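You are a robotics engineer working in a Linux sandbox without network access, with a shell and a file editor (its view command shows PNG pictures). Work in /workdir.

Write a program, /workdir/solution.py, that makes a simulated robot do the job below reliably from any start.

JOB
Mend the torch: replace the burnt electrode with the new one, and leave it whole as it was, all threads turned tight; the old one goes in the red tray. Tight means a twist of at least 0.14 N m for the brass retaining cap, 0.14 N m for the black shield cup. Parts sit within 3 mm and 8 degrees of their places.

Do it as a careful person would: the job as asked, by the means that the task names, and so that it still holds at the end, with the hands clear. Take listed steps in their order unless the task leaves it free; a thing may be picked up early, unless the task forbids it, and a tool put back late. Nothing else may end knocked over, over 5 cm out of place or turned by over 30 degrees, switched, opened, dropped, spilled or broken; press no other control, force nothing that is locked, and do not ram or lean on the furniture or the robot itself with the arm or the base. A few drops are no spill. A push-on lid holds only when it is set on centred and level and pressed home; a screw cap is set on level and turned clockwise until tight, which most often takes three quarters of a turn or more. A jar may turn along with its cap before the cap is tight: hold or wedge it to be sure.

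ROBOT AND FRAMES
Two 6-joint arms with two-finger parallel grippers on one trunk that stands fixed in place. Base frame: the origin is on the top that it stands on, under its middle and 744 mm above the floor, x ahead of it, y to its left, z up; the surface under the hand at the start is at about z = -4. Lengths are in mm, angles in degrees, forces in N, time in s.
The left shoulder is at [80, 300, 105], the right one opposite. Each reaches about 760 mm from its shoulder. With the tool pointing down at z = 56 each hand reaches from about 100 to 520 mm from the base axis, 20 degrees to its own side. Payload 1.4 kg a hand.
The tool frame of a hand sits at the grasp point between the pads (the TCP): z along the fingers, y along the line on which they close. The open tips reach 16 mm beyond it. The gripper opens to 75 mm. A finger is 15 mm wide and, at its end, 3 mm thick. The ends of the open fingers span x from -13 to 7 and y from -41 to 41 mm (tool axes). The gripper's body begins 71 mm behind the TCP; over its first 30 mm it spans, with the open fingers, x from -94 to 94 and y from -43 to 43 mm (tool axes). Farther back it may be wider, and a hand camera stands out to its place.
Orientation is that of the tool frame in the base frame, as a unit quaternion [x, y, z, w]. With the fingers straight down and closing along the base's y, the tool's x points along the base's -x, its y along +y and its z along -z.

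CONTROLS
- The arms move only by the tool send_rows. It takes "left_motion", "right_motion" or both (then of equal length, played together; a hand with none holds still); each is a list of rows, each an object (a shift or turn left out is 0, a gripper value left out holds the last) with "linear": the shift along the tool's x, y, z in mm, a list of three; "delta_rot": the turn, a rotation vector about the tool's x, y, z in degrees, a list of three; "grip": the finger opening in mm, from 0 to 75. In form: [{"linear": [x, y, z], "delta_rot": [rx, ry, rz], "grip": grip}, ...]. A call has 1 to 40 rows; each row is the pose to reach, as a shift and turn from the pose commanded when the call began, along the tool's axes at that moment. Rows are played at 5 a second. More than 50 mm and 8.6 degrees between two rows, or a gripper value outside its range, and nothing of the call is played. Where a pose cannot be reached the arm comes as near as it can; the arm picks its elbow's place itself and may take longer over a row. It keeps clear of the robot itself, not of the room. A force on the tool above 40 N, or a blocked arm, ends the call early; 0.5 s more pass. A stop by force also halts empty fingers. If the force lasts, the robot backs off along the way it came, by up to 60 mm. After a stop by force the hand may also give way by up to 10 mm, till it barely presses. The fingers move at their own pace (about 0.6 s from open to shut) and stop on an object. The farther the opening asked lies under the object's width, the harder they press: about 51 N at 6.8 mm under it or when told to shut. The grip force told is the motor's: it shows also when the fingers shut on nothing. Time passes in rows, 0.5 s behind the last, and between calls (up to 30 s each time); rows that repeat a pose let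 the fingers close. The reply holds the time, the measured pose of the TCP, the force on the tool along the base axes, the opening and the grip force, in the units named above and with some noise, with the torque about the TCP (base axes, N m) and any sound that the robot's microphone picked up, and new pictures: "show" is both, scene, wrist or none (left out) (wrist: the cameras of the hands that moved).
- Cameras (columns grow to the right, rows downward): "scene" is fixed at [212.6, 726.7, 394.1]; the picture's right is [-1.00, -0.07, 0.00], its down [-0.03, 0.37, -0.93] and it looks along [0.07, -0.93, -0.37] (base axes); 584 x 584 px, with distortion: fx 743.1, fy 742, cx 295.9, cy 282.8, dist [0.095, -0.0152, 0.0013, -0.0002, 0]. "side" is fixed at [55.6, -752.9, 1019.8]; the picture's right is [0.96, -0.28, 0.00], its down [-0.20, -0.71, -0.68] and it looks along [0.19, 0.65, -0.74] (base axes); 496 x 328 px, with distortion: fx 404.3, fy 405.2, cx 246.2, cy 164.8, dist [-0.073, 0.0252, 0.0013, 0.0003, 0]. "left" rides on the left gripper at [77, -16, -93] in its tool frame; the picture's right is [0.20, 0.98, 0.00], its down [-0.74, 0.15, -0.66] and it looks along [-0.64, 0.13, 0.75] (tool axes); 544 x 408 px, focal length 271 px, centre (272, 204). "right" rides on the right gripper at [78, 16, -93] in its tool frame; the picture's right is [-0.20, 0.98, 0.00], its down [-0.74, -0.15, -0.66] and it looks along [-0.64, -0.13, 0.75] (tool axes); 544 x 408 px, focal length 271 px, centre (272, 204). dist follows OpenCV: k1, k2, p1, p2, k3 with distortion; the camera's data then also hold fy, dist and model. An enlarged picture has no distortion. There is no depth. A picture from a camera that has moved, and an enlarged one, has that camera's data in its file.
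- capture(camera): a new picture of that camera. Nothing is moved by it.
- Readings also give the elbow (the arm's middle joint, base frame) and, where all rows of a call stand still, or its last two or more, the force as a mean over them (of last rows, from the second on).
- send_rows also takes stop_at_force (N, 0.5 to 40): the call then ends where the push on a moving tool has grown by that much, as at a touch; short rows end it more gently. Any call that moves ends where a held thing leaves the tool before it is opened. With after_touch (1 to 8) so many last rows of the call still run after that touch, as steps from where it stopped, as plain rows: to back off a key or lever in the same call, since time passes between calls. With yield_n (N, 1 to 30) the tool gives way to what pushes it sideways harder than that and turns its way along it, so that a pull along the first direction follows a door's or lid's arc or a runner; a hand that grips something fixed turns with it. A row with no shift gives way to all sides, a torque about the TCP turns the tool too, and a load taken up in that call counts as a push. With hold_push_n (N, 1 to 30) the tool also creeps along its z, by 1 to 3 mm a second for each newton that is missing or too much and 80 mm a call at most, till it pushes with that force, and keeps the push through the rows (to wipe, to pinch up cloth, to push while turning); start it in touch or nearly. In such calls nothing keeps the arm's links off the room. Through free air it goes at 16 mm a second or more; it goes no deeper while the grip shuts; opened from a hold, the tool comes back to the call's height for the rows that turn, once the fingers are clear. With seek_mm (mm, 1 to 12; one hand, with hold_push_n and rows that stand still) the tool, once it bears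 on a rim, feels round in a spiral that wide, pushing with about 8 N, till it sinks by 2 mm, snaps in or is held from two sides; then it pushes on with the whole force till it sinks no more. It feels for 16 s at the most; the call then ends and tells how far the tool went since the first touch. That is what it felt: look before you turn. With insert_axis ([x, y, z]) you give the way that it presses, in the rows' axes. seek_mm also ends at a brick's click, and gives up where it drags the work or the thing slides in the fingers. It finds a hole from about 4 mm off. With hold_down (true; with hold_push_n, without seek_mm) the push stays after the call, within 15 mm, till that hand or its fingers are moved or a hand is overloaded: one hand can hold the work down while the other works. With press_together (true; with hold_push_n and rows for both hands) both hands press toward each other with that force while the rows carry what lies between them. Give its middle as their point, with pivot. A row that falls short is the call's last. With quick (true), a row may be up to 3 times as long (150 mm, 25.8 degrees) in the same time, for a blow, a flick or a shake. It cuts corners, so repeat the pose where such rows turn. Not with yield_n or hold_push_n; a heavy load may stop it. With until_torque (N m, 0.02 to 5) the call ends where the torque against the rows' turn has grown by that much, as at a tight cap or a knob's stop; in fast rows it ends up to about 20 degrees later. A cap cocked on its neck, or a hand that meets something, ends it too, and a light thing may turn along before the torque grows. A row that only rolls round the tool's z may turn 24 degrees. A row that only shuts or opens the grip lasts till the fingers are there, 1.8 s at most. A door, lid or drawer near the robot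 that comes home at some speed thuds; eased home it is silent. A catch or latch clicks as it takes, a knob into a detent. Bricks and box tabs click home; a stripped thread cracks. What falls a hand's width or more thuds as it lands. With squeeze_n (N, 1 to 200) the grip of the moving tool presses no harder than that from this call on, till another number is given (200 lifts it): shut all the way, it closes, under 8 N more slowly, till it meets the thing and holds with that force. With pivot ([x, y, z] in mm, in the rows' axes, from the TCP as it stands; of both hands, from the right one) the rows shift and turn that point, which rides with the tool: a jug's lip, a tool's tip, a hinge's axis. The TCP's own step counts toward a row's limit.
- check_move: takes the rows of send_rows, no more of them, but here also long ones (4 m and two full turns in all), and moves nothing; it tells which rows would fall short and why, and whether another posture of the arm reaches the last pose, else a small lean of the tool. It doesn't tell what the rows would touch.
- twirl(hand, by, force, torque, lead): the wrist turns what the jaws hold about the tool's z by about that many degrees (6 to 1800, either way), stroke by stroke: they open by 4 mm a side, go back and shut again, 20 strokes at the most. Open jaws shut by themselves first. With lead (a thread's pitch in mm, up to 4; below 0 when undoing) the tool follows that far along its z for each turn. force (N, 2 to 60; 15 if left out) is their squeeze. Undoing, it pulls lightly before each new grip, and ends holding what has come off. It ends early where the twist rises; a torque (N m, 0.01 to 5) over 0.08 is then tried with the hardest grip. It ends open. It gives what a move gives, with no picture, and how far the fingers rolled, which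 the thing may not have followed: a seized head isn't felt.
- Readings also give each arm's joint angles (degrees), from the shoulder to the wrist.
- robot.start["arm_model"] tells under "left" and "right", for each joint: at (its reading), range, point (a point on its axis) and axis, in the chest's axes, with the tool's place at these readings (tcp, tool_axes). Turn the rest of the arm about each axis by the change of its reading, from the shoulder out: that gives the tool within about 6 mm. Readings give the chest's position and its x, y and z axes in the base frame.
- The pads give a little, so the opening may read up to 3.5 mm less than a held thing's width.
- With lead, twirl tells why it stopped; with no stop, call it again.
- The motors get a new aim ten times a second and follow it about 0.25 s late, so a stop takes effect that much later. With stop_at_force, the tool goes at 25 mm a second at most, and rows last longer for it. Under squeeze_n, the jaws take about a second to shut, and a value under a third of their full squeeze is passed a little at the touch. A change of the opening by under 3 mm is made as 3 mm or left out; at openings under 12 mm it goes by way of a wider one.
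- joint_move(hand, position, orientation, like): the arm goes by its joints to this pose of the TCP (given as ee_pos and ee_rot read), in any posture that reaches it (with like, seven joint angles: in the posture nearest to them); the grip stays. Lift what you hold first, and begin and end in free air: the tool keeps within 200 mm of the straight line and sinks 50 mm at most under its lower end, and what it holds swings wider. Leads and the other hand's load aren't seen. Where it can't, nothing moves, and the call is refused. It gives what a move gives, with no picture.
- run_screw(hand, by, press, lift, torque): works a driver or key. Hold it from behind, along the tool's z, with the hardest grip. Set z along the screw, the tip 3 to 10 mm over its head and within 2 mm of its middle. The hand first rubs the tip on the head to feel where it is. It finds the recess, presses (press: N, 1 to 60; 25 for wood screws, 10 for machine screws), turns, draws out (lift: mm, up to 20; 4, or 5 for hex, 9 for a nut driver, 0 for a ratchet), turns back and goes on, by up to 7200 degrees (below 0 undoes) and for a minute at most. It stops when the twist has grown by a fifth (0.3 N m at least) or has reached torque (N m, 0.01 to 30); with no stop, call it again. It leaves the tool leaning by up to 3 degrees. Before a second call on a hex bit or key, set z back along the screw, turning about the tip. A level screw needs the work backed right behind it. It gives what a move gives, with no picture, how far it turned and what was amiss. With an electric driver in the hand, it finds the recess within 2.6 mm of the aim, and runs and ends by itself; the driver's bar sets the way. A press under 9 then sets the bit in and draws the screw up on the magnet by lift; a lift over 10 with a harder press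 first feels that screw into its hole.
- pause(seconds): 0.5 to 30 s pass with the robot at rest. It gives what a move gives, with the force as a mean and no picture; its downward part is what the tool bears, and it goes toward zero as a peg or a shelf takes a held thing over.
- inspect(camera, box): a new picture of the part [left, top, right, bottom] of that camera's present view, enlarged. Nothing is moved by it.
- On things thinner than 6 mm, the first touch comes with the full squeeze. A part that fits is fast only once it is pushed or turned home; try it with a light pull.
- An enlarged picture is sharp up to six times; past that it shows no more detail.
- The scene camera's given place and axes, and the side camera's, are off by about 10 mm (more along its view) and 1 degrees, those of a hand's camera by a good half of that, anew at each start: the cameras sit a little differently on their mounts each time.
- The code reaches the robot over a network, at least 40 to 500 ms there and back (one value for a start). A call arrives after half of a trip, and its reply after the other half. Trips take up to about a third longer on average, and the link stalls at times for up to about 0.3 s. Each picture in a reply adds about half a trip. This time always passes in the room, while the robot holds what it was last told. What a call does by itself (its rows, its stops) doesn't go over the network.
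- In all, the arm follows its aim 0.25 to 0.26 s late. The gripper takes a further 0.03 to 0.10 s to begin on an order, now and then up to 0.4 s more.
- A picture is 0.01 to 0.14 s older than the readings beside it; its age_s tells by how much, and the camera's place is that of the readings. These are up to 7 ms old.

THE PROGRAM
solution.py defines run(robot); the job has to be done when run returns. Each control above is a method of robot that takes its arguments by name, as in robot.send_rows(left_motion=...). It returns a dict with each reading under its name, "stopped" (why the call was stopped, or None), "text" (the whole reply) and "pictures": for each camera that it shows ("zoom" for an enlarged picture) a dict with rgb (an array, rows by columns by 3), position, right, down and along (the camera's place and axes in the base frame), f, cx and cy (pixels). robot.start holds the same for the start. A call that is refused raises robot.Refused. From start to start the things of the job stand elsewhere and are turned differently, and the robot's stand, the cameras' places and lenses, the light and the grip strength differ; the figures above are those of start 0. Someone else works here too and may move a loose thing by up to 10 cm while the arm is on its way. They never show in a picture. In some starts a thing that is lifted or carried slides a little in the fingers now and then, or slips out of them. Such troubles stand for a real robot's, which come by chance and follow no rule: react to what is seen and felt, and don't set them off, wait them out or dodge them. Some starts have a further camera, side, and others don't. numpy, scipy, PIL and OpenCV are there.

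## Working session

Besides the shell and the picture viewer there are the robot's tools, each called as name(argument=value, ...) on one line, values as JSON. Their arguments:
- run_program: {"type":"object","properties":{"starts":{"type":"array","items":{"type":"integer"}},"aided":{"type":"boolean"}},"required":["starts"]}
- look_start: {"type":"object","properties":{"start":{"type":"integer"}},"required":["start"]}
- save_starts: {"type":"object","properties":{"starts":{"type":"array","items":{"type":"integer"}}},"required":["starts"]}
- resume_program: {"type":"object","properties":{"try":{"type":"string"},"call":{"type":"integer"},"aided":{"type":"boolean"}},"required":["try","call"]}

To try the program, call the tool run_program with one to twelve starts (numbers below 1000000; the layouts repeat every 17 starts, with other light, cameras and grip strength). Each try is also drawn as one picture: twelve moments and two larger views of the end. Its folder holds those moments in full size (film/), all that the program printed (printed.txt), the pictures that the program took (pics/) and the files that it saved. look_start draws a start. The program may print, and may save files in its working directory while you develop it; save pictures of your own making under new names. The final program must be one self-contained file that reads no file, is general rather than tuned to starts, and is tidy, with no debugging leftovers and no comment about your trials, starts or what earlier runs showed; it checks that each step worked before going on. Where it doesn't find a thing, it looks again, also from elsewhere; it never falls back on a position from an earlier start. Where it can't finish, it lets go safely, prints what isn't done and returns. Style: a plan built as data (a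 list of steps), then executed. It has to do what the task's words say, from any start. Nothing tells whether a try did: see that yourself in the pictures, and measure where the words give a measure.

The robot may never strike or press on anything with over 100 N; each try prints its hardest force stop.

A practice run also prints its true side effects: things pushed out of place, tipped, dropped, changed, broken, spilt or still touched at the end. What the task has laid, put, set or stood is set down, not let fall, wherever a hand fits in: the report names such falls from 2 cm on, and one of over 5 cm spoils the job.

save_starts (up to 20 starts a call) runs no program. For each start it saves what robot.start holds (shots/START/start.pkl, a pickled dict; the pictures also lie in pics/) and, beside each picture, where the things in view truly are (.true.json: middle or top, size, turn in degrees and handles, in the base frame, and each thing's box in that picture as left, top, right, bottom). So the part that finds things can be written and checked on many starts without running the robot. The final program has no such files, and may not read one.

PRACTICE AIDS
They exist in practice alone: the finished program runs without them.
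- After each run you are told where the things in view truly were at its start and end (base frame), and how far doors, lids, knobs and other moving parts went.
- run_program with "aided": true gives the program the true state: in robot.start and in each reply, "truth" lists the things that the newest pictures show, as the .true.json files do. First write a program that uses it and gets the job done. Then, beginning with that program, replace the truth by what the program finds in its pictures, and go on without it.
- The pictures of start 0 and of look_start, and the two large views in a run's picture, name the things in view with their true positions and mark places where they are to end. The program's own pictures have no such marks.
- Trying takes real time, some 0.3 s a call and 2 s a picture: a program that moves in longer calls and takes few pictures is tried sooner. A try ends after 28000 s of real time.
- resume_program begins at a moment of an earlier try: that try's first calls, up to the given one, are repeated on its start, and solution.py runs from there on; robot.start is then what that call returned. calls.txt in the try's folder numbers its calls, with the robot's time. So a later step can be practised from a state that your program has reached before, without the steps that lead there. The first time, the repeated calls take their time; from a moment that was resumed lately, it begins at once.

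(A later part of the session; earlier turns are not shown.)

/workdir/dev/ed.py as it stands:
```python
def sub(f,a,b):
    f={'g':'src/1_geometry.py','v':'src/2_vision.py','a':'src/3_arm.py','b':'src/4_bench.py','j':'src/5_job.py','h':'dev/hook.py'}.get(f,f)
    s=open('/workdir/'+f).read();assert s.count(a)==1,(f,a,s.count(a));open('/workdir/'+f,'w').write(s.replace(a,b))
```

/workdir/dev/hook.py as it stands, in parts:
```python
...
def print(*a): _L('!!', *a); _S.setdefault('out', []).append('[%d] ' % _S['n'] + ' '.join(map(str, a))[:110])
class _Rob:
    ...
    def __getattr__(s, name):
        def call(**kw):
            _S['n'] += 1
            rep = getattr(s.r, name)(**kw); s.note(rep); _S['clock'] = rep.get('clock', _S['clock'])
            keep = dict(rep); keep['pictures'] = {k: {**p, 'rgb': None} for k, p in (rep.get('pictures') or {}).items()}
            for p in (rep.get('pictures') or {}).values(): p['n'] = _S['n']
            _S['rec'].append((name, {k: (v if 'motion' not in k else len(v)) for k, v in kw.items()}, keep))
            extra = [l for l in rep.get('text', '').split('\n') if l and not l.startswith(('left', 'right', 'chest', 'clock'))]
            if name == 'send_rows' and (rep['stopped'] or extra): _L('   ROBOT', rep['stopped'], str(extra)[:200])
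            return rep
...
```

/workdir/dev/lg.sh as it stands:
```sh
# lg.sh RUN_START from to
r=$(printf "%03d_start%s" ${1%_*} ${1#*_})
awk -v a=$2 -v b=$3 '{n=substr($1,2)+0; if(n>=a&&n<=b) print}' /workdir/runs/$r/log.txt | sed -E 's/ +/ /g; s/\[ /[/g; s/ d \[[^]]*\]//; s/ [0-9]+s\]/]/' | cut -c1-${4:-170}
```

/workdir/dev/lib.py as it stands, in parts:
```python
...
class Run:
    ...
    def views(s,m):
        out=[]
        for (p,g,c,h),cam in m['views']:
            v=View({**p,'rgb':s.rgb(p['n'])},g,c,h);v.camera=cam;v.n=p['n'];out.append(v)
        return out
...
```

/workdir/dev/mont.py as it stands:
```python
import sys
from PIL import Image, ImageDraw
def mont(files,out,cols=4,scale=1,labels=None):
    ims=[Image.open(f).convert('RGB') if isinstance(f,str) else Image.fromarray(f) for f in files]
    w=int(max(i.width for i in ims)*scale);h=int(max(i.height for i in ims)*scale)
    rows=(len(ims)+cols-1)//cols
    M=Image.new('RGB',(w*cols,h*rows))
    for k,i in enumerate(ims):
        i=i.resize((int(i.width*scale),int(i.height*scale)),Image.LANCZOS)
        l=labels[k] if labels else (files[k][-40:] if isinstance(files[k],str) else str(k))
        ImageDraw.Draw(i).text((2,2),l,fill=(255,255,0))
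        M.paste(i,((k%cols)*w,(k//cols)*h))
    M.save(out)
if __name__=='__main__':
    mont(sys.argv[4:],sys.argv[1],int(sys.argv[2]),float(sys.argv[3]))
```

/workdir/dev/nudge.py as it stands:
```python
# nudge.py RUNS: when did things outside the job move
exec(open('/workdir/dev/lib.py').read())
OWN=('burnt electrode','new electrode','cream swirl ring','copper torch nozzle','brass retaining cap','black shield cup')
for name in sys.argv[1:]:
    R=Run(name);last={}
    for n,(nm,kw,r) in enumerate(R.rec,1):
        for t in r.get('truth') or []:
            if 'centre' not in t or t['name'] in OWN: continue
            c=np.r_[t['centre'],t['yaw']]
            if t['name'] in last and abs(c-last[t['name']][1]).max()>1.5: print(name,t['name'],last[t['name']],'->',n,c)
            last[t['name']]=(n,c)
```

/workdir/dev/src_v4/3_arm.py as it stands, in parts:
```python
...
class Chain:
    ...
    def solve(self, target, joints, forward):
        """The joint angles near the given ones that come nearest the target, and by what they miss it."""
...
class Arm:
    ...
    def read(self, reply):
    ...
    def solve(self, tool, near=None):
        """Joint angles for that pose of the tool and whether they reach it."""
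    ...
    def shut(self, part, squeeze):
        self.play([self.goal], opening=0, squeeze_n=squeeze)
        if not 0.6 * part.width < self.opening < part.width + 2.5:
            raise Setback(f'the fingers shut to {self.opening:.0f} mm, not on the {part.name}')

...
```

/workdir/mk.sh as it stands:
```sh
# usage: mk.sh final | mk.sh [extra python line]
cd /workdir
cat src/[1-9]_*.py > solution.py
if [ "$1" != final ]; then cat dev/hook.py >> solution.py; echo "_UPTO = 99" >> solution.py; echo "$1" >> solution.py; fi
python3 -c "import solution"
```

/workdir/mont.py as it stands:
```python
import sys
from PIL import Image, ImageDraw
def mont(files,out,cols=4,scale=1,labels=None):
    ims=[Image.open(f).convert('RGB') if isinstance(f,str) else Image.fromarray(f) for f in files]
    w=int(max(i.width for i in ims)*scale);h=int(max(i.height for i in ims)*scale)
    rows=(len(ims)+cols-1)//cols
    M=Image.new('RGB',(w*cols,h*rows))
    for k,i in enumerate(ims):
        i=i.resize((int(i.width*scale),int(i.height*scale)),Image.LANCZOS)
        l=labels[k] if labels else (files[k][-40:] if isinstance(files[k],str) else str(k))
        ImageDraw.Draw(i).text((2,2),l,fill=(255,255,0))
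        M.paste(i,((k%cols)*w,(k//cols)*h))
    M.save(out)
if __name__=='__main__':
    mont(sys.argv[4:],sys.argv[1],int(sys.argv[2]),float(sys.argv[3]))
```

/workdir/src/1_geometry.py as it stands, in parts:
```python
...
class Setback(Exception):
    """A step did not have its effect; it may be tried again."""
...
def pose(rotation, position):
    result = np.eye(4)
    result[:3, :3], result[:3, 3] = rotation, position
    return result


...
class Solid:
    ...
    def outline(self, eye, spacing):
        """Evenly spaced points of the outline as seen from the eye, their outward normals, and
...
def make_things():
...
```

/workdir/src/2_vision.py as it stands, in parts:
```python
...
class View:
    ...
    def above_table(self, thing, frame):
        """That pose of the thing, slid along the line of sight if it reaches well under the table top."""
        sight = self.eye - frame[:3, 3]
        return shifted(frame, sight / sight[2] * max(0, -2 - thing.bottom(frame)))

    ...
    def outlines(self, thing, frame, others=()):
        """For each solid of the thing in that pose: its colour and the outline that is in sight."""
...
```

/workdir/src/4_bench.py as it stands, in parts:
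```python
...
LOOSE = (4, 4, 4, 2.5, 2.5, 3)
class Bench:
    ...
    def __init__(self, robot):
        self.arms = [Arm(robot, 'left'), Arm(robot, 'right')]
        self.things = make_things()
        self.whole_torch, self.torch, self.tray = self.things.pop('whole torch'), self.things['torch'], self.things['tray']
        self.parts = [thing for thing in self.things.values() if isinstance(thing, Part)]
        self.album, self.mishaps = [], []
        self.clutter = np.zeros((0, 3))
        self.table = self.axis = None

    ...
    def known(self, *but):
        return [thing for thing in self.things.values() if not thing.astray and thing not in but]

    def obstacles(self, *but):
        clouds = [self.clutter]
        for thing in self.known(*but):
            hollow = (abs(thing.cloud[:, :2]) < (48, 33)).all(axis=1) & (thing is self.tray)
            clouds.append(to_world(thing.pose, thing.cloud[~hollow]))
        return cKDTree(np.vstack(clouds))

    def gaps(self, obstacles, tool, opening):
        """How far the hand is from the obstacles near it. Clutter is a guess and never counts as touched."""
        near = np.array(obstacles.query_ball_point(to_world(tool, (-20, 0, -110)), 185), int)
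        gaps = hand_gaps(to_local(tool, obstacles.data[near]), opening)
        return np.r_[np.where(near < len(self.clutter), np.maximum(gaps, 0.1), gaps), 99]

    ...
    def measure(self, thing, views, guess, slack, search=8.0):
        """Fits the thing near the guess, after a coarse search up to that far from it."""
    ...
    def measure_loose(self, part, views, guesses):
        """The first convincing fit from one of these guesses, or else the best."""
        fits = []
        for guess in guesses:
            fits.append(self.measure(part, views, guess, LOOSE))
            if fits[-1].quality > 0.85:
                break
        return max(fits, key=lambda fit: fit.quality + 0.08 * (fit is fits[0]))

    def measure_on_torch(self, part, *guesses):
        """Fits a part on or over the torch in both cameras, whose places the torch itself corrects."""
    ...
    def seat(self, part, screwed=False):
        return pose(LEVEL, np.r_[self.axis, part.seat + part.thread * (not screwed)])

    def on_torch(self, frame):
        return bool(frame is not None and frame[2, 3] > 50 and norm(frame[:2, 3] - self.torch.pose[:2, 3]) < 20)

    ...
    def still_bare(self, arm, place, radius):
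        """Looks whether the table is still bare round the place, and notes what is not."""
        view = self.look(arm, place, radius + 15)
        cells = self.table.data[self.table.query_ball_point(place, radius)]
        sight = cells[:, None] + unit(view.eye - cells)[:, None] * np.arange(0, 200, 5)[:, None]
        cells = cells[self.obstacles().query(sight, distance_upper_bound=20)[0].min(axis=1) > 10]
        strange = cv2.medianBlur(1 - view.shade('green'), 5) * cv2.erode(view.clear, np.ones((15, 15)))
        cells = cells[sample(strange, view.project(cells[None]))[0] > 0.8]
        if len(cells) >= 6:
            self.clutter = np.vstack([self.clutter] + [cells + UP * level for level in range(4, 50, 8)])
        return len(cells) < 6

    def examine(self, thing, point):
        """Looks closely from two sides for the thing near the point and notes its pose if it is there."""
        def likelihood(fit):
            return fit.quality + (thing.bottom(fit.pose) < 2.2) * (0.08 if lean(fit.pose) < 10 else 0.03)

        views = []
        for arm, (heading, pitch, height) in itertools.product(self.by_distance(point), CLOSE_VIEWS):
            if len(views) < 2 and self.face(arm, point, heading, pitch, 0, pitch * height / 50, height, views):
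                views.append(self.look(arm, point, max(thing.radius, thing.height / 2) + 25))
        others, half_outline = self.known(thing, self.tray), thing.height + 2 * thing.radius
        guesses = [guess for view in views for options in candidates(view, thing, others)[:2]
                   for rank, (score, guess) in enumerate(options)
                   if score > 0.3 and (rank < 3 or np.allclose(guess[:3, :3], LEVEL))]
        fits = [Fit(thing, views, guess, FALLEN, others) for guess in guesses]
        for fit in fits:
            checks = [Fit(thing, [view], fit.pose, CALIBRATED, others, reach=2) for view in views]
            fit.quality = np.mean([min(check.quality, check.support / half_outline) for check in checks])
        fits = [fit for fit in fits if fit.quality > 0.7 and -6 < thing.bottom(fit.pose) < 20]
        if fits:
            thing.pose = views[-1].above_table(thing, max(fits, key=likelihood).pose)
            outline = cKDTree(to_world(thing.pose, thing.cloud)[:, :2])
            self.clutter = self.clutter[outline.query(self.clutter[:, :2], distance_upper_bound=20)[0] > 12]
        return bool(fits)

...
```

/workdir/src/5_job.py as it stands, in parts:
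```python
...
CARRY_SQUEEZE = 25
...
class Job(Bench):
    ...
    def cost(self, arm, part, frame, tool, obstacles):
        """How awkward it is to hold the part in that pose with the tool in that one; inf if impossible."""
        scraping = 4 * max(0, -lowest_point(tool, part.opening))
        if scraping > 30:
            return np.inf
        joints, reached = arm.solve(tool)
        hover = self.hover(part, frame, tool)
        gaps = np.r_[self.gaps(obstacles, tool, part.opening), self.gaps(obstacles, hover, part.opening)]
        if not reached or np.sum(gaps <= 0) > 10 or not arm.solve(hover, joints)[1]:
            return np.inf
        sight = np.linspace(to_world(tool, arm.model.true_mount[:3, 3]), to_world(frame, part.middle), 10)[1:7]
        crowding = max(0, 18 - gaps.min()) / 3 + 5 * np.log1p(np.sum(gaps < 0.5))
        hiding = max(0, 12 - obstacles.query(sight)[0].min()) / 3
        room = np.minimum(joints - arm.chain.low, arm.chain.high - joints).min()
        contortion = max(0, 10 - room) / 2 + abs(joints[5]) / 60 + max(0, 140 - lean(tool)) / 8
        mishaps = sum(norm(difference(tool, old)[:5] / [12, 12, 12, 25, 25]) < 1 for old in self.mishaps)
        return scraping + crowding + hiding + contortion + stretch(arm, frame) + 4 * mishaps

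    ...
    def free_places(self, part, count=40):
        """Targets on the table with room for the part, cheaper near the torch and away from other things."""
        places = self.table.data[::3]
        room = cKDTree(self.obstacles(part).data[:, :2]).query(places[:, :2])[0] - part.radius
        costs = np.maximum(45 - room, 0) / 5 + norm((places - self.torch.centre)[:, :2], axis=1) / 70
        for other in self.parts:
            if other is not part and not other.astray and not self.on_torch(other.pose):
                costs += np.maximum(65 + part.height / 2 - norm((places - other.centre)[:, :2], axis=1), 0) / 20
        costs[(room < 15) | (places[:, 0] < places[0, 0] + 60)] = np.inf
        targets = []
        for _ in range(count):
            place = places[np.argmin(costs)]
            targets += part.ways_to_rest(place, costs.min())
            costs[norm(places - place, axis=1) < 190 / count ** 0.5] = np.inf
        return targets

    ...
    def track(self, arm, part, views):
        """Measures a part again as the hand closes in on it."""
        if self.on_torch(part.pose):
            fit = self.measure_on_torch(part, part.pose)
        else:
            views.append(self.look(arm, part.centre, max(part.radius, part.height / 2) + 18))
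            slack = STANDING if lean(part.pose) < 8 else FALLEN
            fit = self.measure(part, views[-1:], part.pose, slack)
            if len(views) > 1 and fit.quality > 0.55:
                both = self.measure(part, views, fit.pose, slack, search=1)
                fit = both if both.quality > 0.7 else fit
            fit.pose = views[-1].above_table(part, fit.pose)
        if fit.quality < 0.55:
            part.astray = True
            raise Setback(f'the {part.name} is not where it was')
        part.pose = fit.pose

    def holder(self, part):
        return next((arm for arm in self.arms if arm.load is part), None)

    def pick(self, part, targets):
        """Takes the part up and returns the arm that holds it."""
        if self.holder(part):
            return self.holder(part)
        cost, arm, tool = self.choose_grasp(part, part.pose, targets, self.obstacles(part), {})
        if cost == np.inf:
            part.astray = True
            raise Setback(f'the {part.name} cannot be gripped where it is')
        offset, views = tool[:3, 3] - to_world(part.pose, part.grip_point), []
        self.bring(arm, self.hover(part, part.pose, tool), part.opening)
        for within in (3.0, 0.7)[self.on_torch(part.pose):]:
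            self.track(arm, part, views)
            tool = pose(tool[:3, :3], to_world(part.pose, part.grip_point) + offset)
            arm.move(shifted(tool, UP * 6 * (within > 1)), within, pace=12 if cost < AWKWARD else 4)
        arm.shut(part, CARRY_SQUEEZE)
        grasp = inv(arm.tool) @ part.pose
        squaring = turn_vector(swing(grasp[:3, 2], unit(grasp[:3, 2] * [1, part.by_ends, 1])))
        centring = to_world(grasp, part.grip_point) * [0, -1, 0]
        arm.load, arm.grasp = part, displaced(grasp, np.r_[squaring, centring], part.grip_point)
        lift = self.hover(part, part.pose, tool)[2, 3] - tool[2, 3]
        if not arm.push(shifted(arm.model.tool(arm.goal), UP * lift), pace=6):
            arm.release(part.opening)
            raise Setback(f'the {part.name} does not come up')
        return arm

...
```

View /workdir/v/a.png

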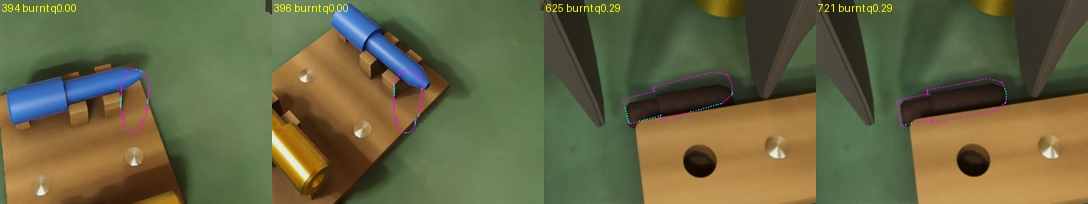

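```bash
cd /workdir && cat > dev/e.py <<'E'
exec(open('/workdir/dev/ed.py').read())
sub('b','''        self.clutter = np.zeros((0, 3))
''','''        self.clutter = self.newcomers = np.zeros((0, 3))
''')
sub('b','clouds = [self.clutter]\n','clouds = [self.clutter, self.newcomers]\n')
sub('b','''self.clutter = np.vstack([self.clutter] + [cells''','''self.newcomers = np.vstack([self.newcomers] + [cells''')
sub('b','''self.clutter = self.clutter[outline.query(self.clutter[:, :2], distance_upper_bound=20)[0] > 12]''','''self.newcomers = self.newcomers[outline.query(self.newcomers[:, :2])[0] > 12 + thing.height]''')
sub('j','''        if not reached or np.sum(gaps <= 0) > 10 or not arm.solve(hover, joints)[1]:
''','''        touching = np.sum(gaps <= 0) + 3 * np.sum(self.gaps(obstacles, tool, part.width) <= 0)
        if not reached or touching > 10 or not arm.solve(hover, joints)[1]:
''')
sub('j','5 * np.log1p(np.sum(gaps < 0.5))','5 * np.log1p(np.sum(gaps < 0.5) + 3 * touching)')
sub('j','''        """Measures a part again as the hand closes in on it."""
        if self.on_torch(part.pose):
            fit = self.measure_on_torch(part, part.pose)
''','''        """Measures a part again as the hand closes in on it. The first look must find it, unless it is hidden."""
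        if self.on_torch(part.pose):
            fit, needed = self.measure_on_torch(part, part.pose), True
''')
sub('j','''            fit.pose = views[-1].above_table(part, fit.pose)
        if fit.quality < 0.55:
            part.astray = True
            raise Setback(f'the {part.name} is not where it was')
        part.pose = fit.pose
''','''            fit.pose = views[-1].above_table(part, fit.pose)
            in_sight = sum(len(piece[1]) for piece in views[-1].outlines(part, part.pose, self.known(part, self.tray)))
            needed = len(views) == 1 and in_sight > 25
        if fit.quality > 0.55:
            part.pose = fit.pose
        elif needed:
            part.astray = True
            raise Setback(f'the {part.name} is not where it was')
''')
sub('j','''        arm.shut(part, CARRY_SQUEEZE)
''','''        part.astray = not self.on_torch(part.pose)
        arm.shut(part, CARRY_SQUEEZE)
        part.astray = False
''')
E
python3 dev/e.py; sh mk.sh "TRIES=6; _FAULT='L'"; python3 dev/plan.py 18_17 18_19 18_22 19_28 14_3 14_10 | cut -c1-220
```

```text
18_17 cup:l2,p20/99 cap:l4,p20/29 noz:l5,p20/39 rin:l6,p20/30 bur:l5,p20/37 new:l6,p20/23 rin:l4,p20/30 noz:l2,p20/39 cap:l1,p20/29 cup:l0,p20/99 9s
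18_19 cup:r2,p20/58 cap:l4,p20/27 noz:r4,p20/19 rin:r6,p20/18 bur:l4,p20/32 new:r6,p20/22 rin:r4,p20/20 noz:r3,p20/23 cap:l2,p20/27 cup:r0,p20/58 13s
18_22 cup:l2,p20/30 cap:r4,p20/35 noz:l5,p20/17 rin:r6,p20/23 bur:l5,p20/35 new:r5,p20/21 rin:r4,p20/23 noz:l4,p20/20 cap:r1,p20/35 cup:l0,p20/30 15s
19_28 cup:l3,p20/99 cap:l4,p20/99 noz:l5,p20/25 rin:l6,p20/32 bur:l8,p20/20 new:r6,p20/72 rin:l4,p20/32 noz:l3,p20/25 cap:l2,p20/99 cup:l1,p20/99 9s
14_3 cup:r2,p20/42 cap:r4,p20/24 noz:l4,p20/54 rin:r6,p20/33 bur:l5,p20/39 new:r5,p20/22 rin:r3,p20/33 noz:l3,p20/54 cap:r1,p20/21 cup:r0,p20/42 12s
14_10 cup:l2,p20/28 cap:l4,p20/29 noz:r5,p20/23 rin:r6,p20/35 bur:l5,p20/35 new:r5,p20/21 rin:r4,p20/20 noz:r3,p20/19 cap:l2,p20/39 cup:l0,p20/28 14s
```

run_program(starts=[17,19,22,27], aided=true)

```text
start 17: the program ran to its end; ended at 2046 s after 848 calls; force stops 0; side effects: none; picture: runs/023_start17/film.png
truly, at the start (base frame, mm): new electrode middle [409.0, 85.0, 15.0], turned -2.0 degrees; black shield cup middle [338.0, 55.0, 92.0], turned -79.0 degrees; red tray top [308.0, 202.0, -1.0], turned -79.0 degrees; blue inlet guide middle [326.0, 392.0, 13.0], turned -168.0 degrees; red tray middle [308.0, 202.0, 7.0], turned -79.0 degrees; brass outlet guide middle [266.0, 384.0, 13.0], turned 12.0 degrees; torch leaflet middle [556.0, 120.0, 128.0], turned -74.0 degrees; yellow axle cap middle [172.0, 398.0, 3.0], turned 101.0 degrees; red pivot cap middle [160.0, 457.0, 3.0], turned 101.0 degrees; feed drive leaflet middle [499.0, 638.0, 128.0], turned -79.0 degrees; pressure roller middle [147.0, 521.0, 1.0], turned -79.0 degrees; black roll knob middle [133.0, 589.0, 7.0], turned 101.0 degrees
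truly, at the end (base frame, mm): new electrode middle [338.0, 55.0, 87.0], turned 61.0 degrees; black shield cup middle [338.0, 55.0, 92.0], turned -36.0 degrees; burnt electrode middle [308.0, 200.0, 19.0], turned -38.0 degrees; red tray top [308.0, 202.0, -1.0], turned -79.0 degrees; brass outlet guide middle [266.0, 384.0, 13.0], turned 12.0 degrees; blue inlet guide middle [326.0, 392.0, 13.0], turned -168.0 degrees; yellow axle cap middle [172.0, 398.0, 3.0], turned 101.0 degrees; red pivot cap middle [160.0, 457.0, 3.0], turned 101.0 degrees; red tray middle [308.0, 202.0, 7.0], turned -79.0 degrees; pressure roller middle [147.0, 521.0, 1.0], turned -79.0 degrees; black roll knob middle [133.0, 589.0, 7.0], turned 101.0 degrees; square-bored drive roll middle [118.0, 663.0, 1.0], turned -79.0 degrees; feed drive leaflet middle [499.0, 638.0, 128.0], turned -79.0 degrees; torch leaflet middle [556.0, 120.0, 128.0], turned -74.0 degrees
[343] While trying to put the new electrode in: the fingers shut to 0 mm, not on the new electrode
[357] While trying to put the new electrode in: the left hand was held up
[424] While trying to put the swirl ring on: the swirl ring has slipped out of the fingers
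[485] While trying to put the nozzle on: the nozzle has slipped out of the fingers
[560] While trying to screw the retaining cap on: the retaining cap has slipped out of the fingers
[591] While trying to screw the retaining cap on: the retaining cap is not where it was
[717] While trying to screw the shield cup on: the shield cup has slipped out of the fingers
[848] The torch is mended.

start 19: the program ran to its end; ended at 1690 s after 857 calls; force stops 0; side effects: none; picture: runs/023_start19/film.png
truly, at the start (base frame, mm): new electrode middle [141.0, -178.0, 14.0], turned 21.0 degrees; black shield cup middle [261.0, -30.0, 90.0], turned -102.0 degrees; red tray top [292.0, 116.0, -2.0], turned -102.0 degrees; blue inlet guide middle [384.0, 284.0, 12.0], turned 168.0 degrees; brass outlet guide middle [326.0, 300.0, 12.0], turned -12.0 degrees; yellow axle cap middle [245.0, 351.0, 2.0], turned 78.0 degrees; red pivot cap middle [257.0, 410.0, 2.0], turned 78.0 degrees; red tray middle [292.0, 116.0, 6.0], turned -102.0 degrees; pressure roller middle [271.0, 474.0, 0.0], turned -102.0 degrees; feed drive leaflet middle [641.0, 441.0, 126.0], turned -102.0 degrees; black roll knob middle [285.0, 542.0, 6.0], turned 78.0 degrees; torch leaflet middle [517.0, -2.0, 126.0], turned -104.0 degrees; square-bored drive roll middle [301.0, 615.0, 0.0], turned -102.0 degrees; pressure arm middle [401.0, 689.0, 13.0], turned -12.0 degrees
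truly, at the end (base frame, mm): new electrode middle [262.0, -30.0, 86.0], turned 174.0 degrees; black shield cup middle [261.0, -30.0, 90.0], turned -1.0 degrees; burnt electrode middle [294.0, 115.0, 18.0], turned -83.0 degrees; red tray top [292.0, 116.0, -2.0], turned -102.0 degrees; yellow axle cap middle [245.0, 351.0, 2.0], turned 78.0 degrees; brass outlet guide middle [326.0, 300.0, 12.0], turned -12.0 degrees; red pivot cap middle [257.0, 410.0, 2.0], turned 78.0 degrees; blue inlet guide middle [384.0, 284.0, 12.0], turned 168.0 degrees; pressure roller middle [271.0, 474.0, 0.0], turned -102.0 degrees; red tray middle [292.0, 116.0, 6.0], turned -102.0 degrees; black roll knob middle [285.0, 542.0, 6.0], turned 78.0 degrees; square-bored drive roll middle [301.0, 615.0, 0.0], turned -102.0 degrees; torch leaflet middle [517.0, -2.0, 126.0], turned -104.0 degrees; feed drive leaflet middle [641.0, 441.0, 126.0], turned -102.0 degrees
[331] While trying to put the new electrode in: the new electrode has slipped out of the fingers
[426] While trying to put the swirl ring on: the swirl ring has slipped out of the fingers
[484] While trying to put the nozzle on: the nozzle has slipped out of the fingers
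[559] While trying to screw the retaining cap on: the retaining cap has slipped out of the fingers
[593] While trying to screw the retaining cap on: the retaining cap is not where it was
[730] While trying to screw the shield cup on: the shield cup has slipped out of the fingers
[857] The torch is mended.

start 22: the program ran to its end; ended at 1581 s after 789 calls; force stops 0; side effects: none; picture: runs/023_start22/film.png
truly, at the start (base frame, mm): new electrode middle [280.0, -43.0, 15.0], turned -109.0 degrees; black shield cup middle [226.0, 40.0, 92.0], turned -89.0 degrees; red tray top [223.0, 190.0, -1.0], turned -89.0 degrees; blue inlet guide middle [274.0, 374.0, 13.0], turned -179.0 degrees; brass outlet guide middle [214.0, 376.0, 13.0], turned 1.0 degrees; red tray middle [223.0, 190.0, 7.0], turned -89.0 degrees; yellow axle cap middle [123.0, 407.0, 3.0], turned 91.0 degrees; torch leaflet middle [465.0, 74.0, 128.0], turned -81.0 degrees; red pivot cap middle [121.0, 467.0, 3.0], turned 91.0 degrees; pressure roller middle [120.0, 532.0, 1.0], turned -89.0 degrees; feed drive leaflet middle [488.0, 586.0, 128.0], turned -89.0 degrees
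truly, at the end (base frame, mm): new electrode middle [226.0, 40.0, 87.0], turned -157.0 degrees; cream swirl ring middle [227.0, 40.0, 87.0], turned -58.0 degrees; copper torch nozzle middle [227.0, 40.0, 108.0], turned 6.0 degrees; brass retaining cap middle [65.0, -34.0, 13.0], turned -160.0 degrees; black shield cup middle [128.0, 38.0, 29.0], turned 9.0 degrees; burnt electrode middle [223.0, 190.0, 19.0], turned -6.0 degrees; red tray top [223.0, 190.0, -1.0], turned -89.0 degrees; brass outlet guide middle [214.0, 376.0, 13.0], turned 1.0 degrees; blue inlet guide middle [274.0, 374.0, 13.0], turned -179.0 degrees; yellow axle cap middle [123.0, 407.0, 3.0], turned 91.0 degrees; red pivot cap middle [121.0, 467.0, 3.0], turned 91.0 degrees; red tray middle [223.0, 190.0, 7.0], turned -89.0 degrees; pressure roller middle [120.0, 532.0, 1.0], turned -89.0 degrees; feed drive leaflet middle [488.0, 586.0, 128.0], turned -89.0 degrees; torch leaflet middle [519.0, 77.0, 128.0], turned -91.0 degrees
[669] While trying to put the nozzle on: the left hand was held up
[741] While trying to screw the retaining cap on: the retaining cap has slipped out of the fingers
[754] While trying to screw the retaining cap on: the retaining cap cannot be gripped where it is
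[762] While trying to screw the retaining cap on: the retaining cap cannot be gripped where it is
[770] While trying to screw the retaining cap on: the retaining cap cannot be gripped where it is
[778] While trying to screw the retaining cap on: the retaining cap cannot be gripped where it is
[786] While trying to screw the retaining cap on: the retaining cap cannot be gripped where it is
[789] Not done: screw the retaining cap on; screw the shield cup on; see that the burnt electrode is in the tray

start 27: the program ran to its end; ended at 1611 s after 943 calls; force stops 0; side effects: none; picture: runs/023_start27/film.png
truly, at the start (base frame, mm): new electrode middle [160.0, -95.0, 15.0], turned -61.0 degrees; black shield cup middle [243.0, -10.0, 92.0], turned -86.0 degrees; red tray top [234.0, 139.0, -1.0], turned -86.0 degrees; blue inlet guide middle [277.0, 325.0, 13.0], turned -176.0 degrees; brass outlet guide middle [217.0, 326.0, 13.0], turned 4.0 degrees; red tray middle [234.0, 139.0, 7.0], turned -86.0 degrees; feed drive leaflet middle [482.0, 546.0, 128.0], turned -86.0 degrees; torch leaflet middle [516.0, -31.0, 128.0], turned -86.0 degrees; yellow axle cap middle [125.0, 353.0, 3.0], turned 94.0 degrees; black roll knob middle [112.0, 547.0, 7.0], turned 94.0 degrees
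truly, at the end (base frame, mm): 
[447] While trying to put the swirl ring on: the swirl ring has slipped out of the fingers
[536] While trying to put the nozzle on: the nozzle has slipped out of the fingers
[577] While trying to put the nozzle on: the nozzle has slipped out of the fingers
[637] While trying to put the nozzle on: the left hand was held up
[639] While trying to put the nozzle on: the left arm was stopped on its way
[784] While trying to put the nozzle on: the nozzle does not go onto its seat
[928] While trying to put the nozzle on: the nozzle does not go onto its seat
[943] Not done: put the nozzle on; screw the retaining cap on; screw the shield cup on; see that the burnt electrode
```

```bash
cd /workdir && python3 dev/nudge.py 23_22 23_27 | cut -c1-200; grep -h '!!\|INJECT' runs/023_start22/log.txt | sed -E 's/ +/ /g; s/While trying to //' | cut -c1-110 | head -12; echo; sh dev/lg.sh 23_27 536 660 135 | grep -v 'STEP\|move\|ROBOT'
```

```text
23_22 torch leaflet (634, array([465.,  74., 128., -81.])) -> 720 [519.  77. 128. -91.]
[336 703s] INJECT drop new electrode over table
[339 711s] !! put the new electrode in: the new electrode has slipped out of the fingers
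[492 948s] !! put the new electrode in: the new electrode does not go onto its seat
[553 1053s] INJECT drop swirl ring over table
[555 1059s] !! put the swirl ring on: the swirl ring has slipped out of the fingers
[648 1211s] INJECT drop nozzle over table
[650 1218s] !! put the nozzle on: the nozzle has slipped out of the fingers
[664 1254s] !! put the nozzle on: the left hand was held up
[669 1276s] !! put the nozzle on: the left hand was held up
[739 1419s] INJECT drop retaining cap over table
[741 1427s] !! screw the retaining cap on: the retaining cap has slipped out of the fingers
[754 1459s] !! screw the retaining cap on: the retaining cap cannot be gripped where it is

[536] !! While trying to put the nozzle on: the nozzle has slipped out of the fingers
[541] measure nozzle [540, 541] q 0.56 at [-4.1 -4.5 106. ] lean 7.89 TRUE@541 [56.9 -95.9 8. ] tilt 119
[547] examine nozzle [56.9 -95.3 8.4] True [56.8 -95.1 8.2] lean 118.81 TRUE@547 [56.9 -95.9 8. ] tilt 119
[547] grasp nozzle cost 52.49 right q [31.9 -7.9 142.8 9.6 65.4 -39.4] pitch 40.00
[547] grasp nozzle cost 20.07 right q [45.8 19.2 106.6 50.9 90.4 -33. ] pitch 0.00
[547] grasp nozzle cost 23.49 right q [35. 16.3 111. 49.5 90.5 46.2] pitch 0.00
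[547] grasp nozzle cost 20.07 right q [45.8 19.2 106.6 50.9 90.4 -33. ] pitch 0.00
[549] measure nozzle [549] q 0.86 at [56.1 -93.8 8. ] lean 119.12 TRUE@549 [56.9 -95.9 8. ] tilt 119
[551] measure nozzle [551] q 0.81 at [55.4 -95.1 9.2] lean 122.34 TRUE@551 [56.9 -95.9 8. ] tilt 119
[551] measure nozzle [549, 551] q 0.81 at [56.1 -93.7 7.2] lean 120.96 TRUE@551 [56.9 -95.9 8. ] tilt 119
[553] shut right nozzle 21.00 F [0. 0.5 0.3]
[555] carried to [96.3 -129.7 13.7] q [39. 16.6 93.9 70. 94.8 -55.1]
[556] measure nozzle [556] q 0.97 at [96.8 -140.5 82.8] lean 109.52 TRUE@556 [97.9 -142.1 84. ] tilt 106
[564] lower -> -1.18 F [-1.7 -1. 3.5] side [-0.4 -1.4]
[567] measure nozzle [567] q 0.77 at [96.6 -144.1 8. ] lean 118.44 TRUE@567 [96.9 -145.1 8. ] tilt 119
[567] grasp nozzle cost 10.60 right q [1.1 10.8 136.9 25.6 51.1 90.3] pitch 40.00
[569] measure nozzle [569] q 0.79 at [96.5 -144.2 7.5] lean 118.29 TRUE@569 [96.9 -145.1 8. ] tilt 119
[571] measure nozzle [571] q 0.83 at [96.2 -144.2 7.8] lean 119.19 TRUE@571 [96.9 -145.1 8. ] tilt 119
[571] measure nozzle [569, 571] q 0.82 at [96.4 -144.2 8.2] lean 118.42 TRUE@571 [96.9 -145.1 8. ] tilt 119
[575] shut right nozzle 20.70 F [-1.2 -1.6 7. ]
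[577] !! While trying to put the nozzle on: the nozzle has slipped out of the fingers
[582] measure nozzle [581, 582] q 0.78 at [-0.2 1.8 97.5] lean 7.55 TRUE@582 [100.4 -67. 12. ] tilt 0
[582] grasp nozzle cost 5.39 left q [58.3 9.2 99.2 51.2 87.6 0.4] pitch 20.00
[582] grasp nozzle cost 5.39 left q [58.3 9.2 99.2 51.2 87.6 0.4] pitch 20.00
[586] measure nozzle [585, 586] q 0.82 at [0.5 1. 97. ] lean 4.17 TRUE@586 [100.4 -67. 12. ] tilt 0
[590] shut left nozzle 19.50 F [-1.4 1.4 -0.1]
[592] carried to [-0.6 -0. 100. ] q [57.9 10.6 84.7 65. 87.2 0.3]
[594] measure nozzle [593, 594] q 0.62 at [1.1 1.1 154.8] lean 3.04 TRUE@594 [100.4 -67. 12. ] tilt 0
[597] measure nozzle [596, 597] q 0.66 at [-1.4 0.9 135.1] lean 2.17 TRUE@597 [100.4 -67. 12. ] tilt 0
[609] lower -> -5.16 F [1. -1.9 0.1] side [1.2 0.5]
[611] measure nozzle [610, 611] q 0.59 at [-0.1 -0.1 107.5] lean 2.28 TRUE@611 [100.4 -67. 12. ] tilt 0
[619] lower -> -5.05 F [1.2 0.8 0.4] side [-0.6 -0.6]
[621] measure nozzle [620, 621] q 0.68 at [-1.7 1.7 104.7] lean 9.32 TRUE@621 [100.4 -67. 12. ] tilt 0
[632] lower -> -3.07 F [0.6 -0.5 2.6] side [-0.8 -0.3]
[634] measure nozzle [633, 634] q 0.64 at [3.6 -6.2 98. ] lean 14.70 TRUE@634 [100.4 -67. 12. ] tilt 0
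[637] !! While trying to put the nozzle on: the left hand was held up
[639] !! While trying to put the nozzle on: the left arm was stopped on its way
[642] carried to [-83.7 -76. 0. ] q [67. 38.2 58.9 86. 80.8 51.8]
[643] bare True [-83.7 -76. 0. ]
[644] measure nozzle [644] q 0.60 at [-81.8 -76.6 85.9] lean 4.71 TRUE@644 [100.4 -67. 12. ] tilt 0
[654] lower -> -6.90 F [-0.5 1.1 1.1] side [1.6 1.2]
[657] measure nozzle [657] q 0.81 at [-87.2 -76.2 6.3] lean 0.33 TRUE@654 [100.4 -67. 12. ] tilt 0
```

```bash
cd /workdir && sh dev/lg.sh 23_22 650 700 135 | grep -v 'STEP\|move'; echo;  sh dev/lg.sh 23_22 362 440 135 | grep -v 'STEP\|ROBOT'; cat > dev/t5.py <<'E'
exec(open('/workdir/dev/lib.py').read())
TH=make_things();import collections
D=collections.defaultdict(list)
for d in sorted(glob.glob('/workdir/runs/01[347]_*')):
    R=Run(d)
    for m in R.meas:
        if m['guess'] is not None and tuple(m['slack'])==LOOSE and abs(m['T'][2,3]-TH[m['thing']].seat-2)<5: D[m['thing']].append((m['q'],m['T'][2,3]-TH[m['thing']].seat))
for k in sorted(D): print(k,len(D[k]),*np.percentile(D[k],[0,3,10,50,100],axis=0).T.round(2))
E
python3 dev/t5.py
```

```text
[650] !! While trying to put the nozzle on: the nozzle has slipped out of the fingers
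[655] measure nozzle [654, 655] q 0.70 at [-0.2 0.8 101.3] lean 2.55 TRUE@634 [85.8 62.9 12. ] tilt 0
[661] examine nozzle [108.6 80.5 8.2] True [109.5 79.4 6.8] lean 110.30 TRUE@634 [85.8 62.9 12. ] tilt 0
[661] grasp nozzle cost 49.85 left q [9.9 39.9 94.9 69.5 54.2 51.4] pitch 40.00
[661] grasp nozzle cost 57.76 left q [40.2 16.9 111.2 53.1 87.8 -91.2] pitch 0.00
[661] grasp nozzle cost 79.16 left q [33.4 35.9 85.4 69.7 89.1 -8. ] pitch 10.00
[661] grasp nozzle cost 49.85 left q [9.9 39.9 94.9 69.5 54.2 51.4] pitch 40.00
[662] ROBOT None ['the left forearm leant on something, up to 13 N']
[663] measure nozzle [663] q 0.75 at [107.5 81.1 7.9] lean 111.16 TRUE@634 [85.8 62.9 12. ] tilt 0
[664] ROBOT stopped in row 5 (left hand): the arm was blocked (forearm on something outside); the commanded pose is now the measured on
[664] !! While trying to put the nozzle on: the left hand was held up
[665] ROBOT None ['the left forearm leant on something, up to 4 N', 'stops so far: 1']
[666] ROBOT None ['the left forearm leant on something, up to 4 N', 'stops so far: 1']
[666] grasp nozzle cost 53.95 left q [9.7 39.5 95.6 69.4 54.3 51.1] pitch 40.00
[666] grasp nozzle cost 57.49 left q [40.2 16.3 111.7 53.1 87.8 -91.2] pitch 0.00
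[666] grasp nozzle cost 78.70 left q [33.4 35.4 86.4 69.3 89.1 -8. ] pitch 10.00
[666] grasp nozzle cost 53.95 left q [9.7 39.5 95.6 69.4 54.3 51.1] pitch 40.00
[667] ROBOT None ['the left forearm leant on something, up to 6 N', 'stops so far: 1']
[668] measure nozzle [668] q 0.74 at [107.7 80.7 8.9] lean 111.00 TRUE@634 [85.8 62.9 12. ] tilt 0
[669] ROBOT stopped in row 9 (left hand): the arm was blocked (forearm on something outside); the commanded pose is now the measured on
[669] !! While trying to put the nozzle on: the left hand was held up
[670] ROBOT None ['the left forearm leant on something, up to 15 N', 'hardest press of base, trunk or arm so far: 43 N', 'stops so far:
[671] ROBOT None ['the left forearm leant on something, up to 15 N', 'hardest press of base, trunk or arm so far: 43 N', 'stops so far:
[671] grasp nozzle cost 57.93 left q [9.7 39.4 95.5 69.5 54.3 51.2] pitch 40.00
[671] grasp nozzle cost 57.49 left q [40.2 16.3 111.5 53.4 87.8 -91.2] pitch 0.00
[671] grasp nozzle cost 81.25 left q [33.4 35.4 86.2 69.5 89.1 -8. ] pitch 10.00
[671] grasp nozzle cost 57.49 left q [40.2 16.3 111.5 53.4 87.8 -91.2] pitch 0.00
[672] ROBOT None ['hardest press of base, trunk or arm so far: 43 N', 'stops so far: 2']
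[673] ROBOT None ['hardest press of base, trunk or arm so far: 43 N', 'stops so far: 2']
[674] measure nozzle [674] q 0.92 at [108.8 82. 9.3] lean 113.15 TRUE@634 [85.8 62.9 12. ] tilt 0
[675] ROBOT None ['hardest press of base, trunk or arm so far: 43 N', 'stops so far: 2']
[676] measure nozzle [676] q 0.91 at [108.4 80.3 7.6] lean 112.63 TRUE@634 [85.8 62.9 12. ] tilt 0
[676] measure nozzle [674, 676] q 0.86 at [109. 82. 9.6] lean 113.23 TRUE@634 [85.8 62.9 12. ] tilt 0
[677] ROBOT None ['hardest press of base, trunk or arm so far: 43 N', 'stops so far: 2']
[678] ROBOT None ['hardest press of base, trunk or arm so far: 43 N', 'stops so far: 2']
[679] ROBOT None ['hardest press of base, trunk or arm so far: 43 N', 'stops so far: 2']
[679] shut left nozzle 21.20 F [-0.4 -0.3 -0.4]
[680] ROBOT None ['hardest press of base, trunk or arm so far: 43 N', 'stops so far: 2']
[681] ROBOT None ['hardest press of base, trunk or arm so far: 43 N', 'stops so far: 2']
[682] ROBOT None ['hardest press of base, trunk or arm so far: 43 N', 'stops so far: 2']
[682] carried to [-62.8 -172. 13.7] q [71.3 43.1 51.7 84.8 89.3 71.1]
[683] measure nozzle [683] q 0.86 at [-75.2 -171.3 85.4] lean 114.05 TRUE@634 [85.8 62.9 12. ] tilt 0
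[684] ROBOT None ['hardest press of base, trunk or arm so far: 43 N', 'stops so far: 2']
[685] ROBOT None ['hardest press of base, trunk or arm so far: 43 N', 'stops so far: 2']
[686] ROBOT None ['hardest press of base, trunk or arm so far: 43 N', 'stops so far: 2']
[687] ROBOT None ['hardest press of base, trunk or arm so far: 43 N', 'stops so far: 2']
[688] ROBOT None ['hardest press of base, trunk or arm so far: 43 N', 'stops so far: 2']
[689] ROBOT None ['hardest press of base, trunk or arm so far: 43 N', 'stops so far: 2']
[690] ROBOT None ['hardest press of base, trunk or arm so far: 43 N', 'stops so far: 2']
[691] ROBOT None ['hardest press of base, trunk or arm so far: 43 N', 'stops so far: 2']
[691] lower -> -2.67 F [0.9 -0.5 3.8] side [-1.1 1.1]
[692] ROBOT None ['hardest press of base, trunk or arm so far: 43 N', 'stops so far: 2']
[693] ROBOT None ['hardest press of base, trunk or arm so far: 43 N', 'stops so far: 2']
[694] ROBOT None ['hardest press of base, trunk or arm so far: 43 N', 'stops so far: 2']
[695] measure nozzle [695] q 0.89 at [-76.4 -167.7 4.3] lean 111.86 TRUE@634 [85.8 62.9 12. ] tilt 0
[695] grasp nozzle cost 18.93 right q [85. -25.2 151.7 39.4 126.8 72.1] pitch 40.00
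[696] ROBOT None ['hardest press of base, trunk or arm so far: 43 N', 'stops so far: 2']
[697] ROBOT None ['hardest press of base, trunk or arm so far: 43 N', 'stops so far: 2']
[698] measure nozzle [698] q 0.94 at [-75.1 -166.5 7.3] lean 120.06 TRUE@634 [85.8 62.9 12. ] tilt 0
[699] ROBOT None ['hardest press of base, trunk or arm so far: 43 N', 'stops so far: 2']
[700] measure nozzle [700] q 0.86 at [-76.2 -166.2 8.3] lean 122.33 TRUE@634 [85.8 62.9 12. ] tilt 0
[700] measure nozzle [698, 700] q 0.89 at [-76.4 -166.4 8.3] lean 122.07 TRUE@634 [85.8 62.9 12. ] tilt 0

[362] carried to [58.2 -222. 6.2] q [27.6 10.4 103.5 75.4 89.6 -2. ]
[363] measure new electrode [363] q 0.98 at [39.2 -234.2 80. ] lean 87.56 TRUE@363 [41.1 -234.5 81. ] tilt 90
[371] lower -> -2.25 F [3.8 1.1 10.1] side [1.9 0.8]
[375] measure new electrode [375] q 0.96 at [43. -231.1 2.4] lean 84.71 TRUE@375 [44.1 -232.6 6. ] tilt 90
[375] grasp new electrode cost 8.54 right q [26.3 -24.1 151. 22. 87.4 -2.2] pitch 30.00
[377] measure new electrode [377] q 0.91 at [42.1 -231.9 5.3] lean 89.12 TRUE@377 [44.1 -232.6 6. ] tilt 90
[380] measure new electrode [380] q 0.92 at [41. -232.2 5.4] lean 89.66 TRUE@380 [44.1 -232.6 6. ] tilt 90
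[380] measure new electrode [377, 380] q 0.91 at [43. -231.5 4.4] lean 90.18 TRUE@380 [44.1 -232.6 6. ] tilt 90
[383] move 3 calls, miss [0.3 0.1 -0.1 0.6 0.5 0.3]
[384] shut right new electrode 11.80 F [-0.2 -0.1 0.5]
[386] carried to [-0.2 0.3 72. ] q [35.6 15.4 110.4 51. 28.7 93.1]
[388] measure new electrode [387, 388] q 0.97 at [1.7 -1.3 140.7] lean 1.70 TRUE@388 [2. -2. 140.] tilt 0
[391] measure new electrode [390, 391] q 0.96 at [-0.8 1.9 113.4] lean 0.22 TRUE@391 [-1. 2. 113.] tilt 2
[394] move 3 calls, miss [0. 0. -0.1 -0.6 -0.9 0.8]
[396] move 2 calls, miss [-0. -0.1 -0.1 -0.2 -0.2 0.5]
[400] lower -> 9.79 F [2.3 -0.5 -0.1] side [-0.7 0.8]
[402] measure new electrode [401, 402] q 0.92 at [-0.7 0.3 100.9] lean 4.05 TRUE@402 [0. 0. 101.] tilt 2
[405] move 3 calls, miss [-0.2 -0.2 0.1 0.7 -0.3 -0.3]
[406] move 1 calls, miss [-0.1 -0.2 0.2 -0.1 -0.3 0.2]
[409] lower -> 10.76 F [0.4 1.3 -0.9] side [0.4 0.5]
[411] measure new electrode [410, 411] q 0.87 at [-1.5 2.4 103.6] lean 3.72 TRUE@411 [-1. 2. 103.] tilt 4
[413] move 2 calls, miss [-0.4 -0.2 -0.1 -0.1 -0.1 0.1]
[416] move 3 calls, miss [0.2 -0.2 0.1 0.2 0.3 -1.4]
[422] lower -> 8.53 F [-0.5 0.2 -1.9] side [-0.1 0.4]
[424] measure new electrode [423, 424] q 0.91 at [-0. -0.3 100.3] lean 2.81 TRUE@424 [0. 0. 100.] tilt 2
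[427] move 3 calls, miss [0.4 -0.2 -0.1 0.4 -0.1 0.1]
[429] move 2 calls, miss [0. 0.2 -0.2 0.1 0. -0. ]
[432] lower -> 11.08 F [-0.1 0.6 -0.8] side [0.7 1.2]
[434] measure new electrode [433, 434] q 0.92 at [1.7 0.9 102.5] lean 4.70 TRUE@434 [2. 2. 103.] tilt 3
[437] move 3 calls, miss [-0.3 -0.2 0. -0.6 0.1 -0.7]
[438] move 1 calls, miss [0.1 0.2 -0.3 -0.2 0.2 0.5]
burnt 39 [0.57 0.83 0.95 0.99 1.  ] [-0.17 -0.09 -0.08  0.33  6.95]
cap 128 [0.63 0.87 0.92 0.97 1.  ] [-2.92 -2.64 -1.84  2.91  3.4 ]
cup 109 [0.22 0.77 0.82 0.94 0.98] [-0.19 -0.09  0.04  4.51  4.88]
new 45 [0.57 0.64 0.77 0.93 1.  ] [-2.21 -1.5  -0.15  0.01  1.5 ]
nozzle 64 [0.69 0.73 0.86 0.98 1.  ] [-0.57 -0.54 -0.5  -0.35  0.49]
ring 64 [0.72 0.79 0.86 0.98 1.  ] [-0.26 -0.21 -0.14 -0.01  0.64]
```

```bash
cd /workdir && cat > dev/e.py <<'E'
exec(open('/workdir/dev/ed.py').read())
sub('b','''        """The first convincing fit from one of these guesses, or else the best."""
        fits = []
        for guess in guesses:
            fits.append(self.measure(part, views, guess, LOOSE))
''','''        """The first convincing fit from one of these guesses, or else the best. None may lie under the seat."""
        fits = []
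        for guess in guesses:
            fits.append(self.measure(part, views, guess, LOOSE))
            if self.on_torch(fits[-1].pose) and fits[-1].pose[2, 3] < part.seat - 3.5:
                fits[-1].quality = 0.0
''')
sub('j','''        for other in self.parts:
            if other is not part''','''        tall = cKDTree(self.clutter[self.clutter[:, 2] > 100, :2])
        costs += np.maximum(160 - tall.query(places[:, :2])[0], 0) / 25
        for other in self.parts:
            if other is not part''')
sub('h',"if l and not l.startswith(('left', 'right', 'chest', 'clock'))]","if l and not l.startswith(('left', 'right', 'chest', 'clock', 'hardest', 'stops so'))]")
E
python3 dev/e.py; for r in runs/018_* runs/023_* runs/022_* runs/019_*; do grep -A4 'slipped' $r/log.txt | grep -m99 'measure.*, ' | sed -E 's/ +/ /g; s/\[ /[/g' | awk '{printf "%s", $0 "\n"}' ; done | grep -v 'TRUE@[0-9]* \[-\?[0-9]\.[0-9]* -\?[0-9]\.' | sed -E 's/.*measure ([a-z ]+) \[.*q ([0-9.]+) at.*/\1 \2/' | sort | awk '{q=$NF;$NF="";a[$0]=a[$0] " " q} END{for(k in a) print k,a[k]}' | cut -c1-200;  python3 dev/plan.py 18_17 18_19 18_22 19_28 14_3 14_10 13_1 13_2 14_7 14_8 14_9 14_13| cut -c1-220
```

```text
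shield cup   0.11 0.17 0.18 0.26 0.32
swirl ring   0.00 0.14 0.24 0.27 0.34 0.36 0.37 0.39 0.40 0.41 0.43 0.46
new electrode   0.08 0.09 0.09 0.11 0.12 0.12 0.12 0.12 0.13 0.13 0.15 0.22 0.25 0.26 0.27 0.31 0.40 0.47 0.54
retaining cap   0.00 0.06 0.12 0.17 0.22 0.24 0.29 0.31 0.38 0.42
nozzle   0.09 0.27 0.30 0.30 0.42 0.48 0.50 0.54 0.56 0.62 0.70 0.78
burnt electrode   0.09 0.15 0.19 0.32 0.34
18_17 cup:l2,p20/99 cap:l4,p20/29 noz:r5,p20/33 rin:r7,p20/80 bur:l5,p20/37 new:l6,p20/23 rin:l4,p20/18 noz:r3,p20/33 cap:l1,p20/29 cup:l0,p20/99 7s
18_19 cup:r3,p20/59 cap:l4,p20/42 noz:l6,p20/35 rin:r7,p20/20 bur:l4,p20/32 new:r6,p20/22 rin:r4,p20/22 noz:l3,p20/27 cap:l2,p20/42 cup:r0,p20/59 8s
18_22 cup:l4,p20/27 cap:r5,p20/25 noz:r6,p20/28 rin:r8,p20/23 bur:l5,p20/35 new:r5,p20/21 rin:r4,p20/23 noz:r3,p20/28 cap:r1,p20/25 cup:l0,p20/25 11s
19_28 cup:l3,p20/99 cap:l4,p20/99 noz:l5,p20/32 rin:l6,p20/59 bur:l8,p20/20 new:r6,p20/72 rin:l4,p20/59 noz:l3,p20/32 cap:l2,p20/99 cup:l1,p20/99 8s
14_3 cup:r3,p20/39 cap:l5,p20/18 noz:r6,p20/45 rin:r8,p20/22 bur:l5,p20/39 new:r5,p20/22 rin:r3,p20/19 noz:r2,p20/45 cap:l2,p20/18 cup:r0,p20/39 11s
14_10 cup:l4,p20/28 cap:l6,p20/35 noz:r6,p20/25 rin:r7,p20/29 bur:l5,p20/35 new:r5,p20/21 rin:r4,p20/18 noz:r2,p20/25 cap:l2,p20/46 cup:l0,p20/28 11s
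13_1 cup:r3,p20/61 cap:r5,p20/86 noz:r6,p20/18 rin:l7,p20/99 bur:l6,p20/36 new:r5,p20/29 rin:l5,p20/99 noz:r3,p20/18 cap:r2,p20/86 cup:r1,p20/61 7s
13_2 cup:r3,p20/61 cap:l4,p20/44 noz:r5,p20/28 rin:l7,p20/32 bur:l5,p20/39 new:r6,p20/22 rin:l5,p20/49 noz:r3,p20/19 cap:l2,p20/44 cup:r1,p20/53 8s
14_7 cup:r2,p20/50 cap:r5,p20/30 noz:r6,p20/65 rin:r8,p20/28 bur:l6,p20/32 new:r5,p20/46 rin:r3,p20/28 noz:r3,p20/65 cap:r2,p20/30 cup:r1,p20/59 8s
14_8 cup:r2,p20/47 cap:r4,p20/21 noz:l5,p20/18 rin:r8,p20/28 bur:l5,p20/39 new:r10,p20/2 rin:r5,p20/24 noz:l3,p20/18 cap:r2,p20/19 cup:r1,p20/47 9s
14_9 cup:r3,p20/61 cap:l5,p20/31 noz:r7,p20/29 rin:r8,p20/26 bur:l5,p20/31 new:r5,p20/45 rin:r4,p20/30 noz:r4,p20/28 cap:l1,p20/31 cup:l1,p20/52 9s
14_13 cup:r3,p20/43 cap:r5,p20/40 noz:r6,p20/30 rin:r8,p20/25 bur:l5,p20/36 new:r4,p20/42 rin:r5,p20/25 noz:r2,p20/30 cap:r2,p20/40 cup:r1,p20/44 13s
```

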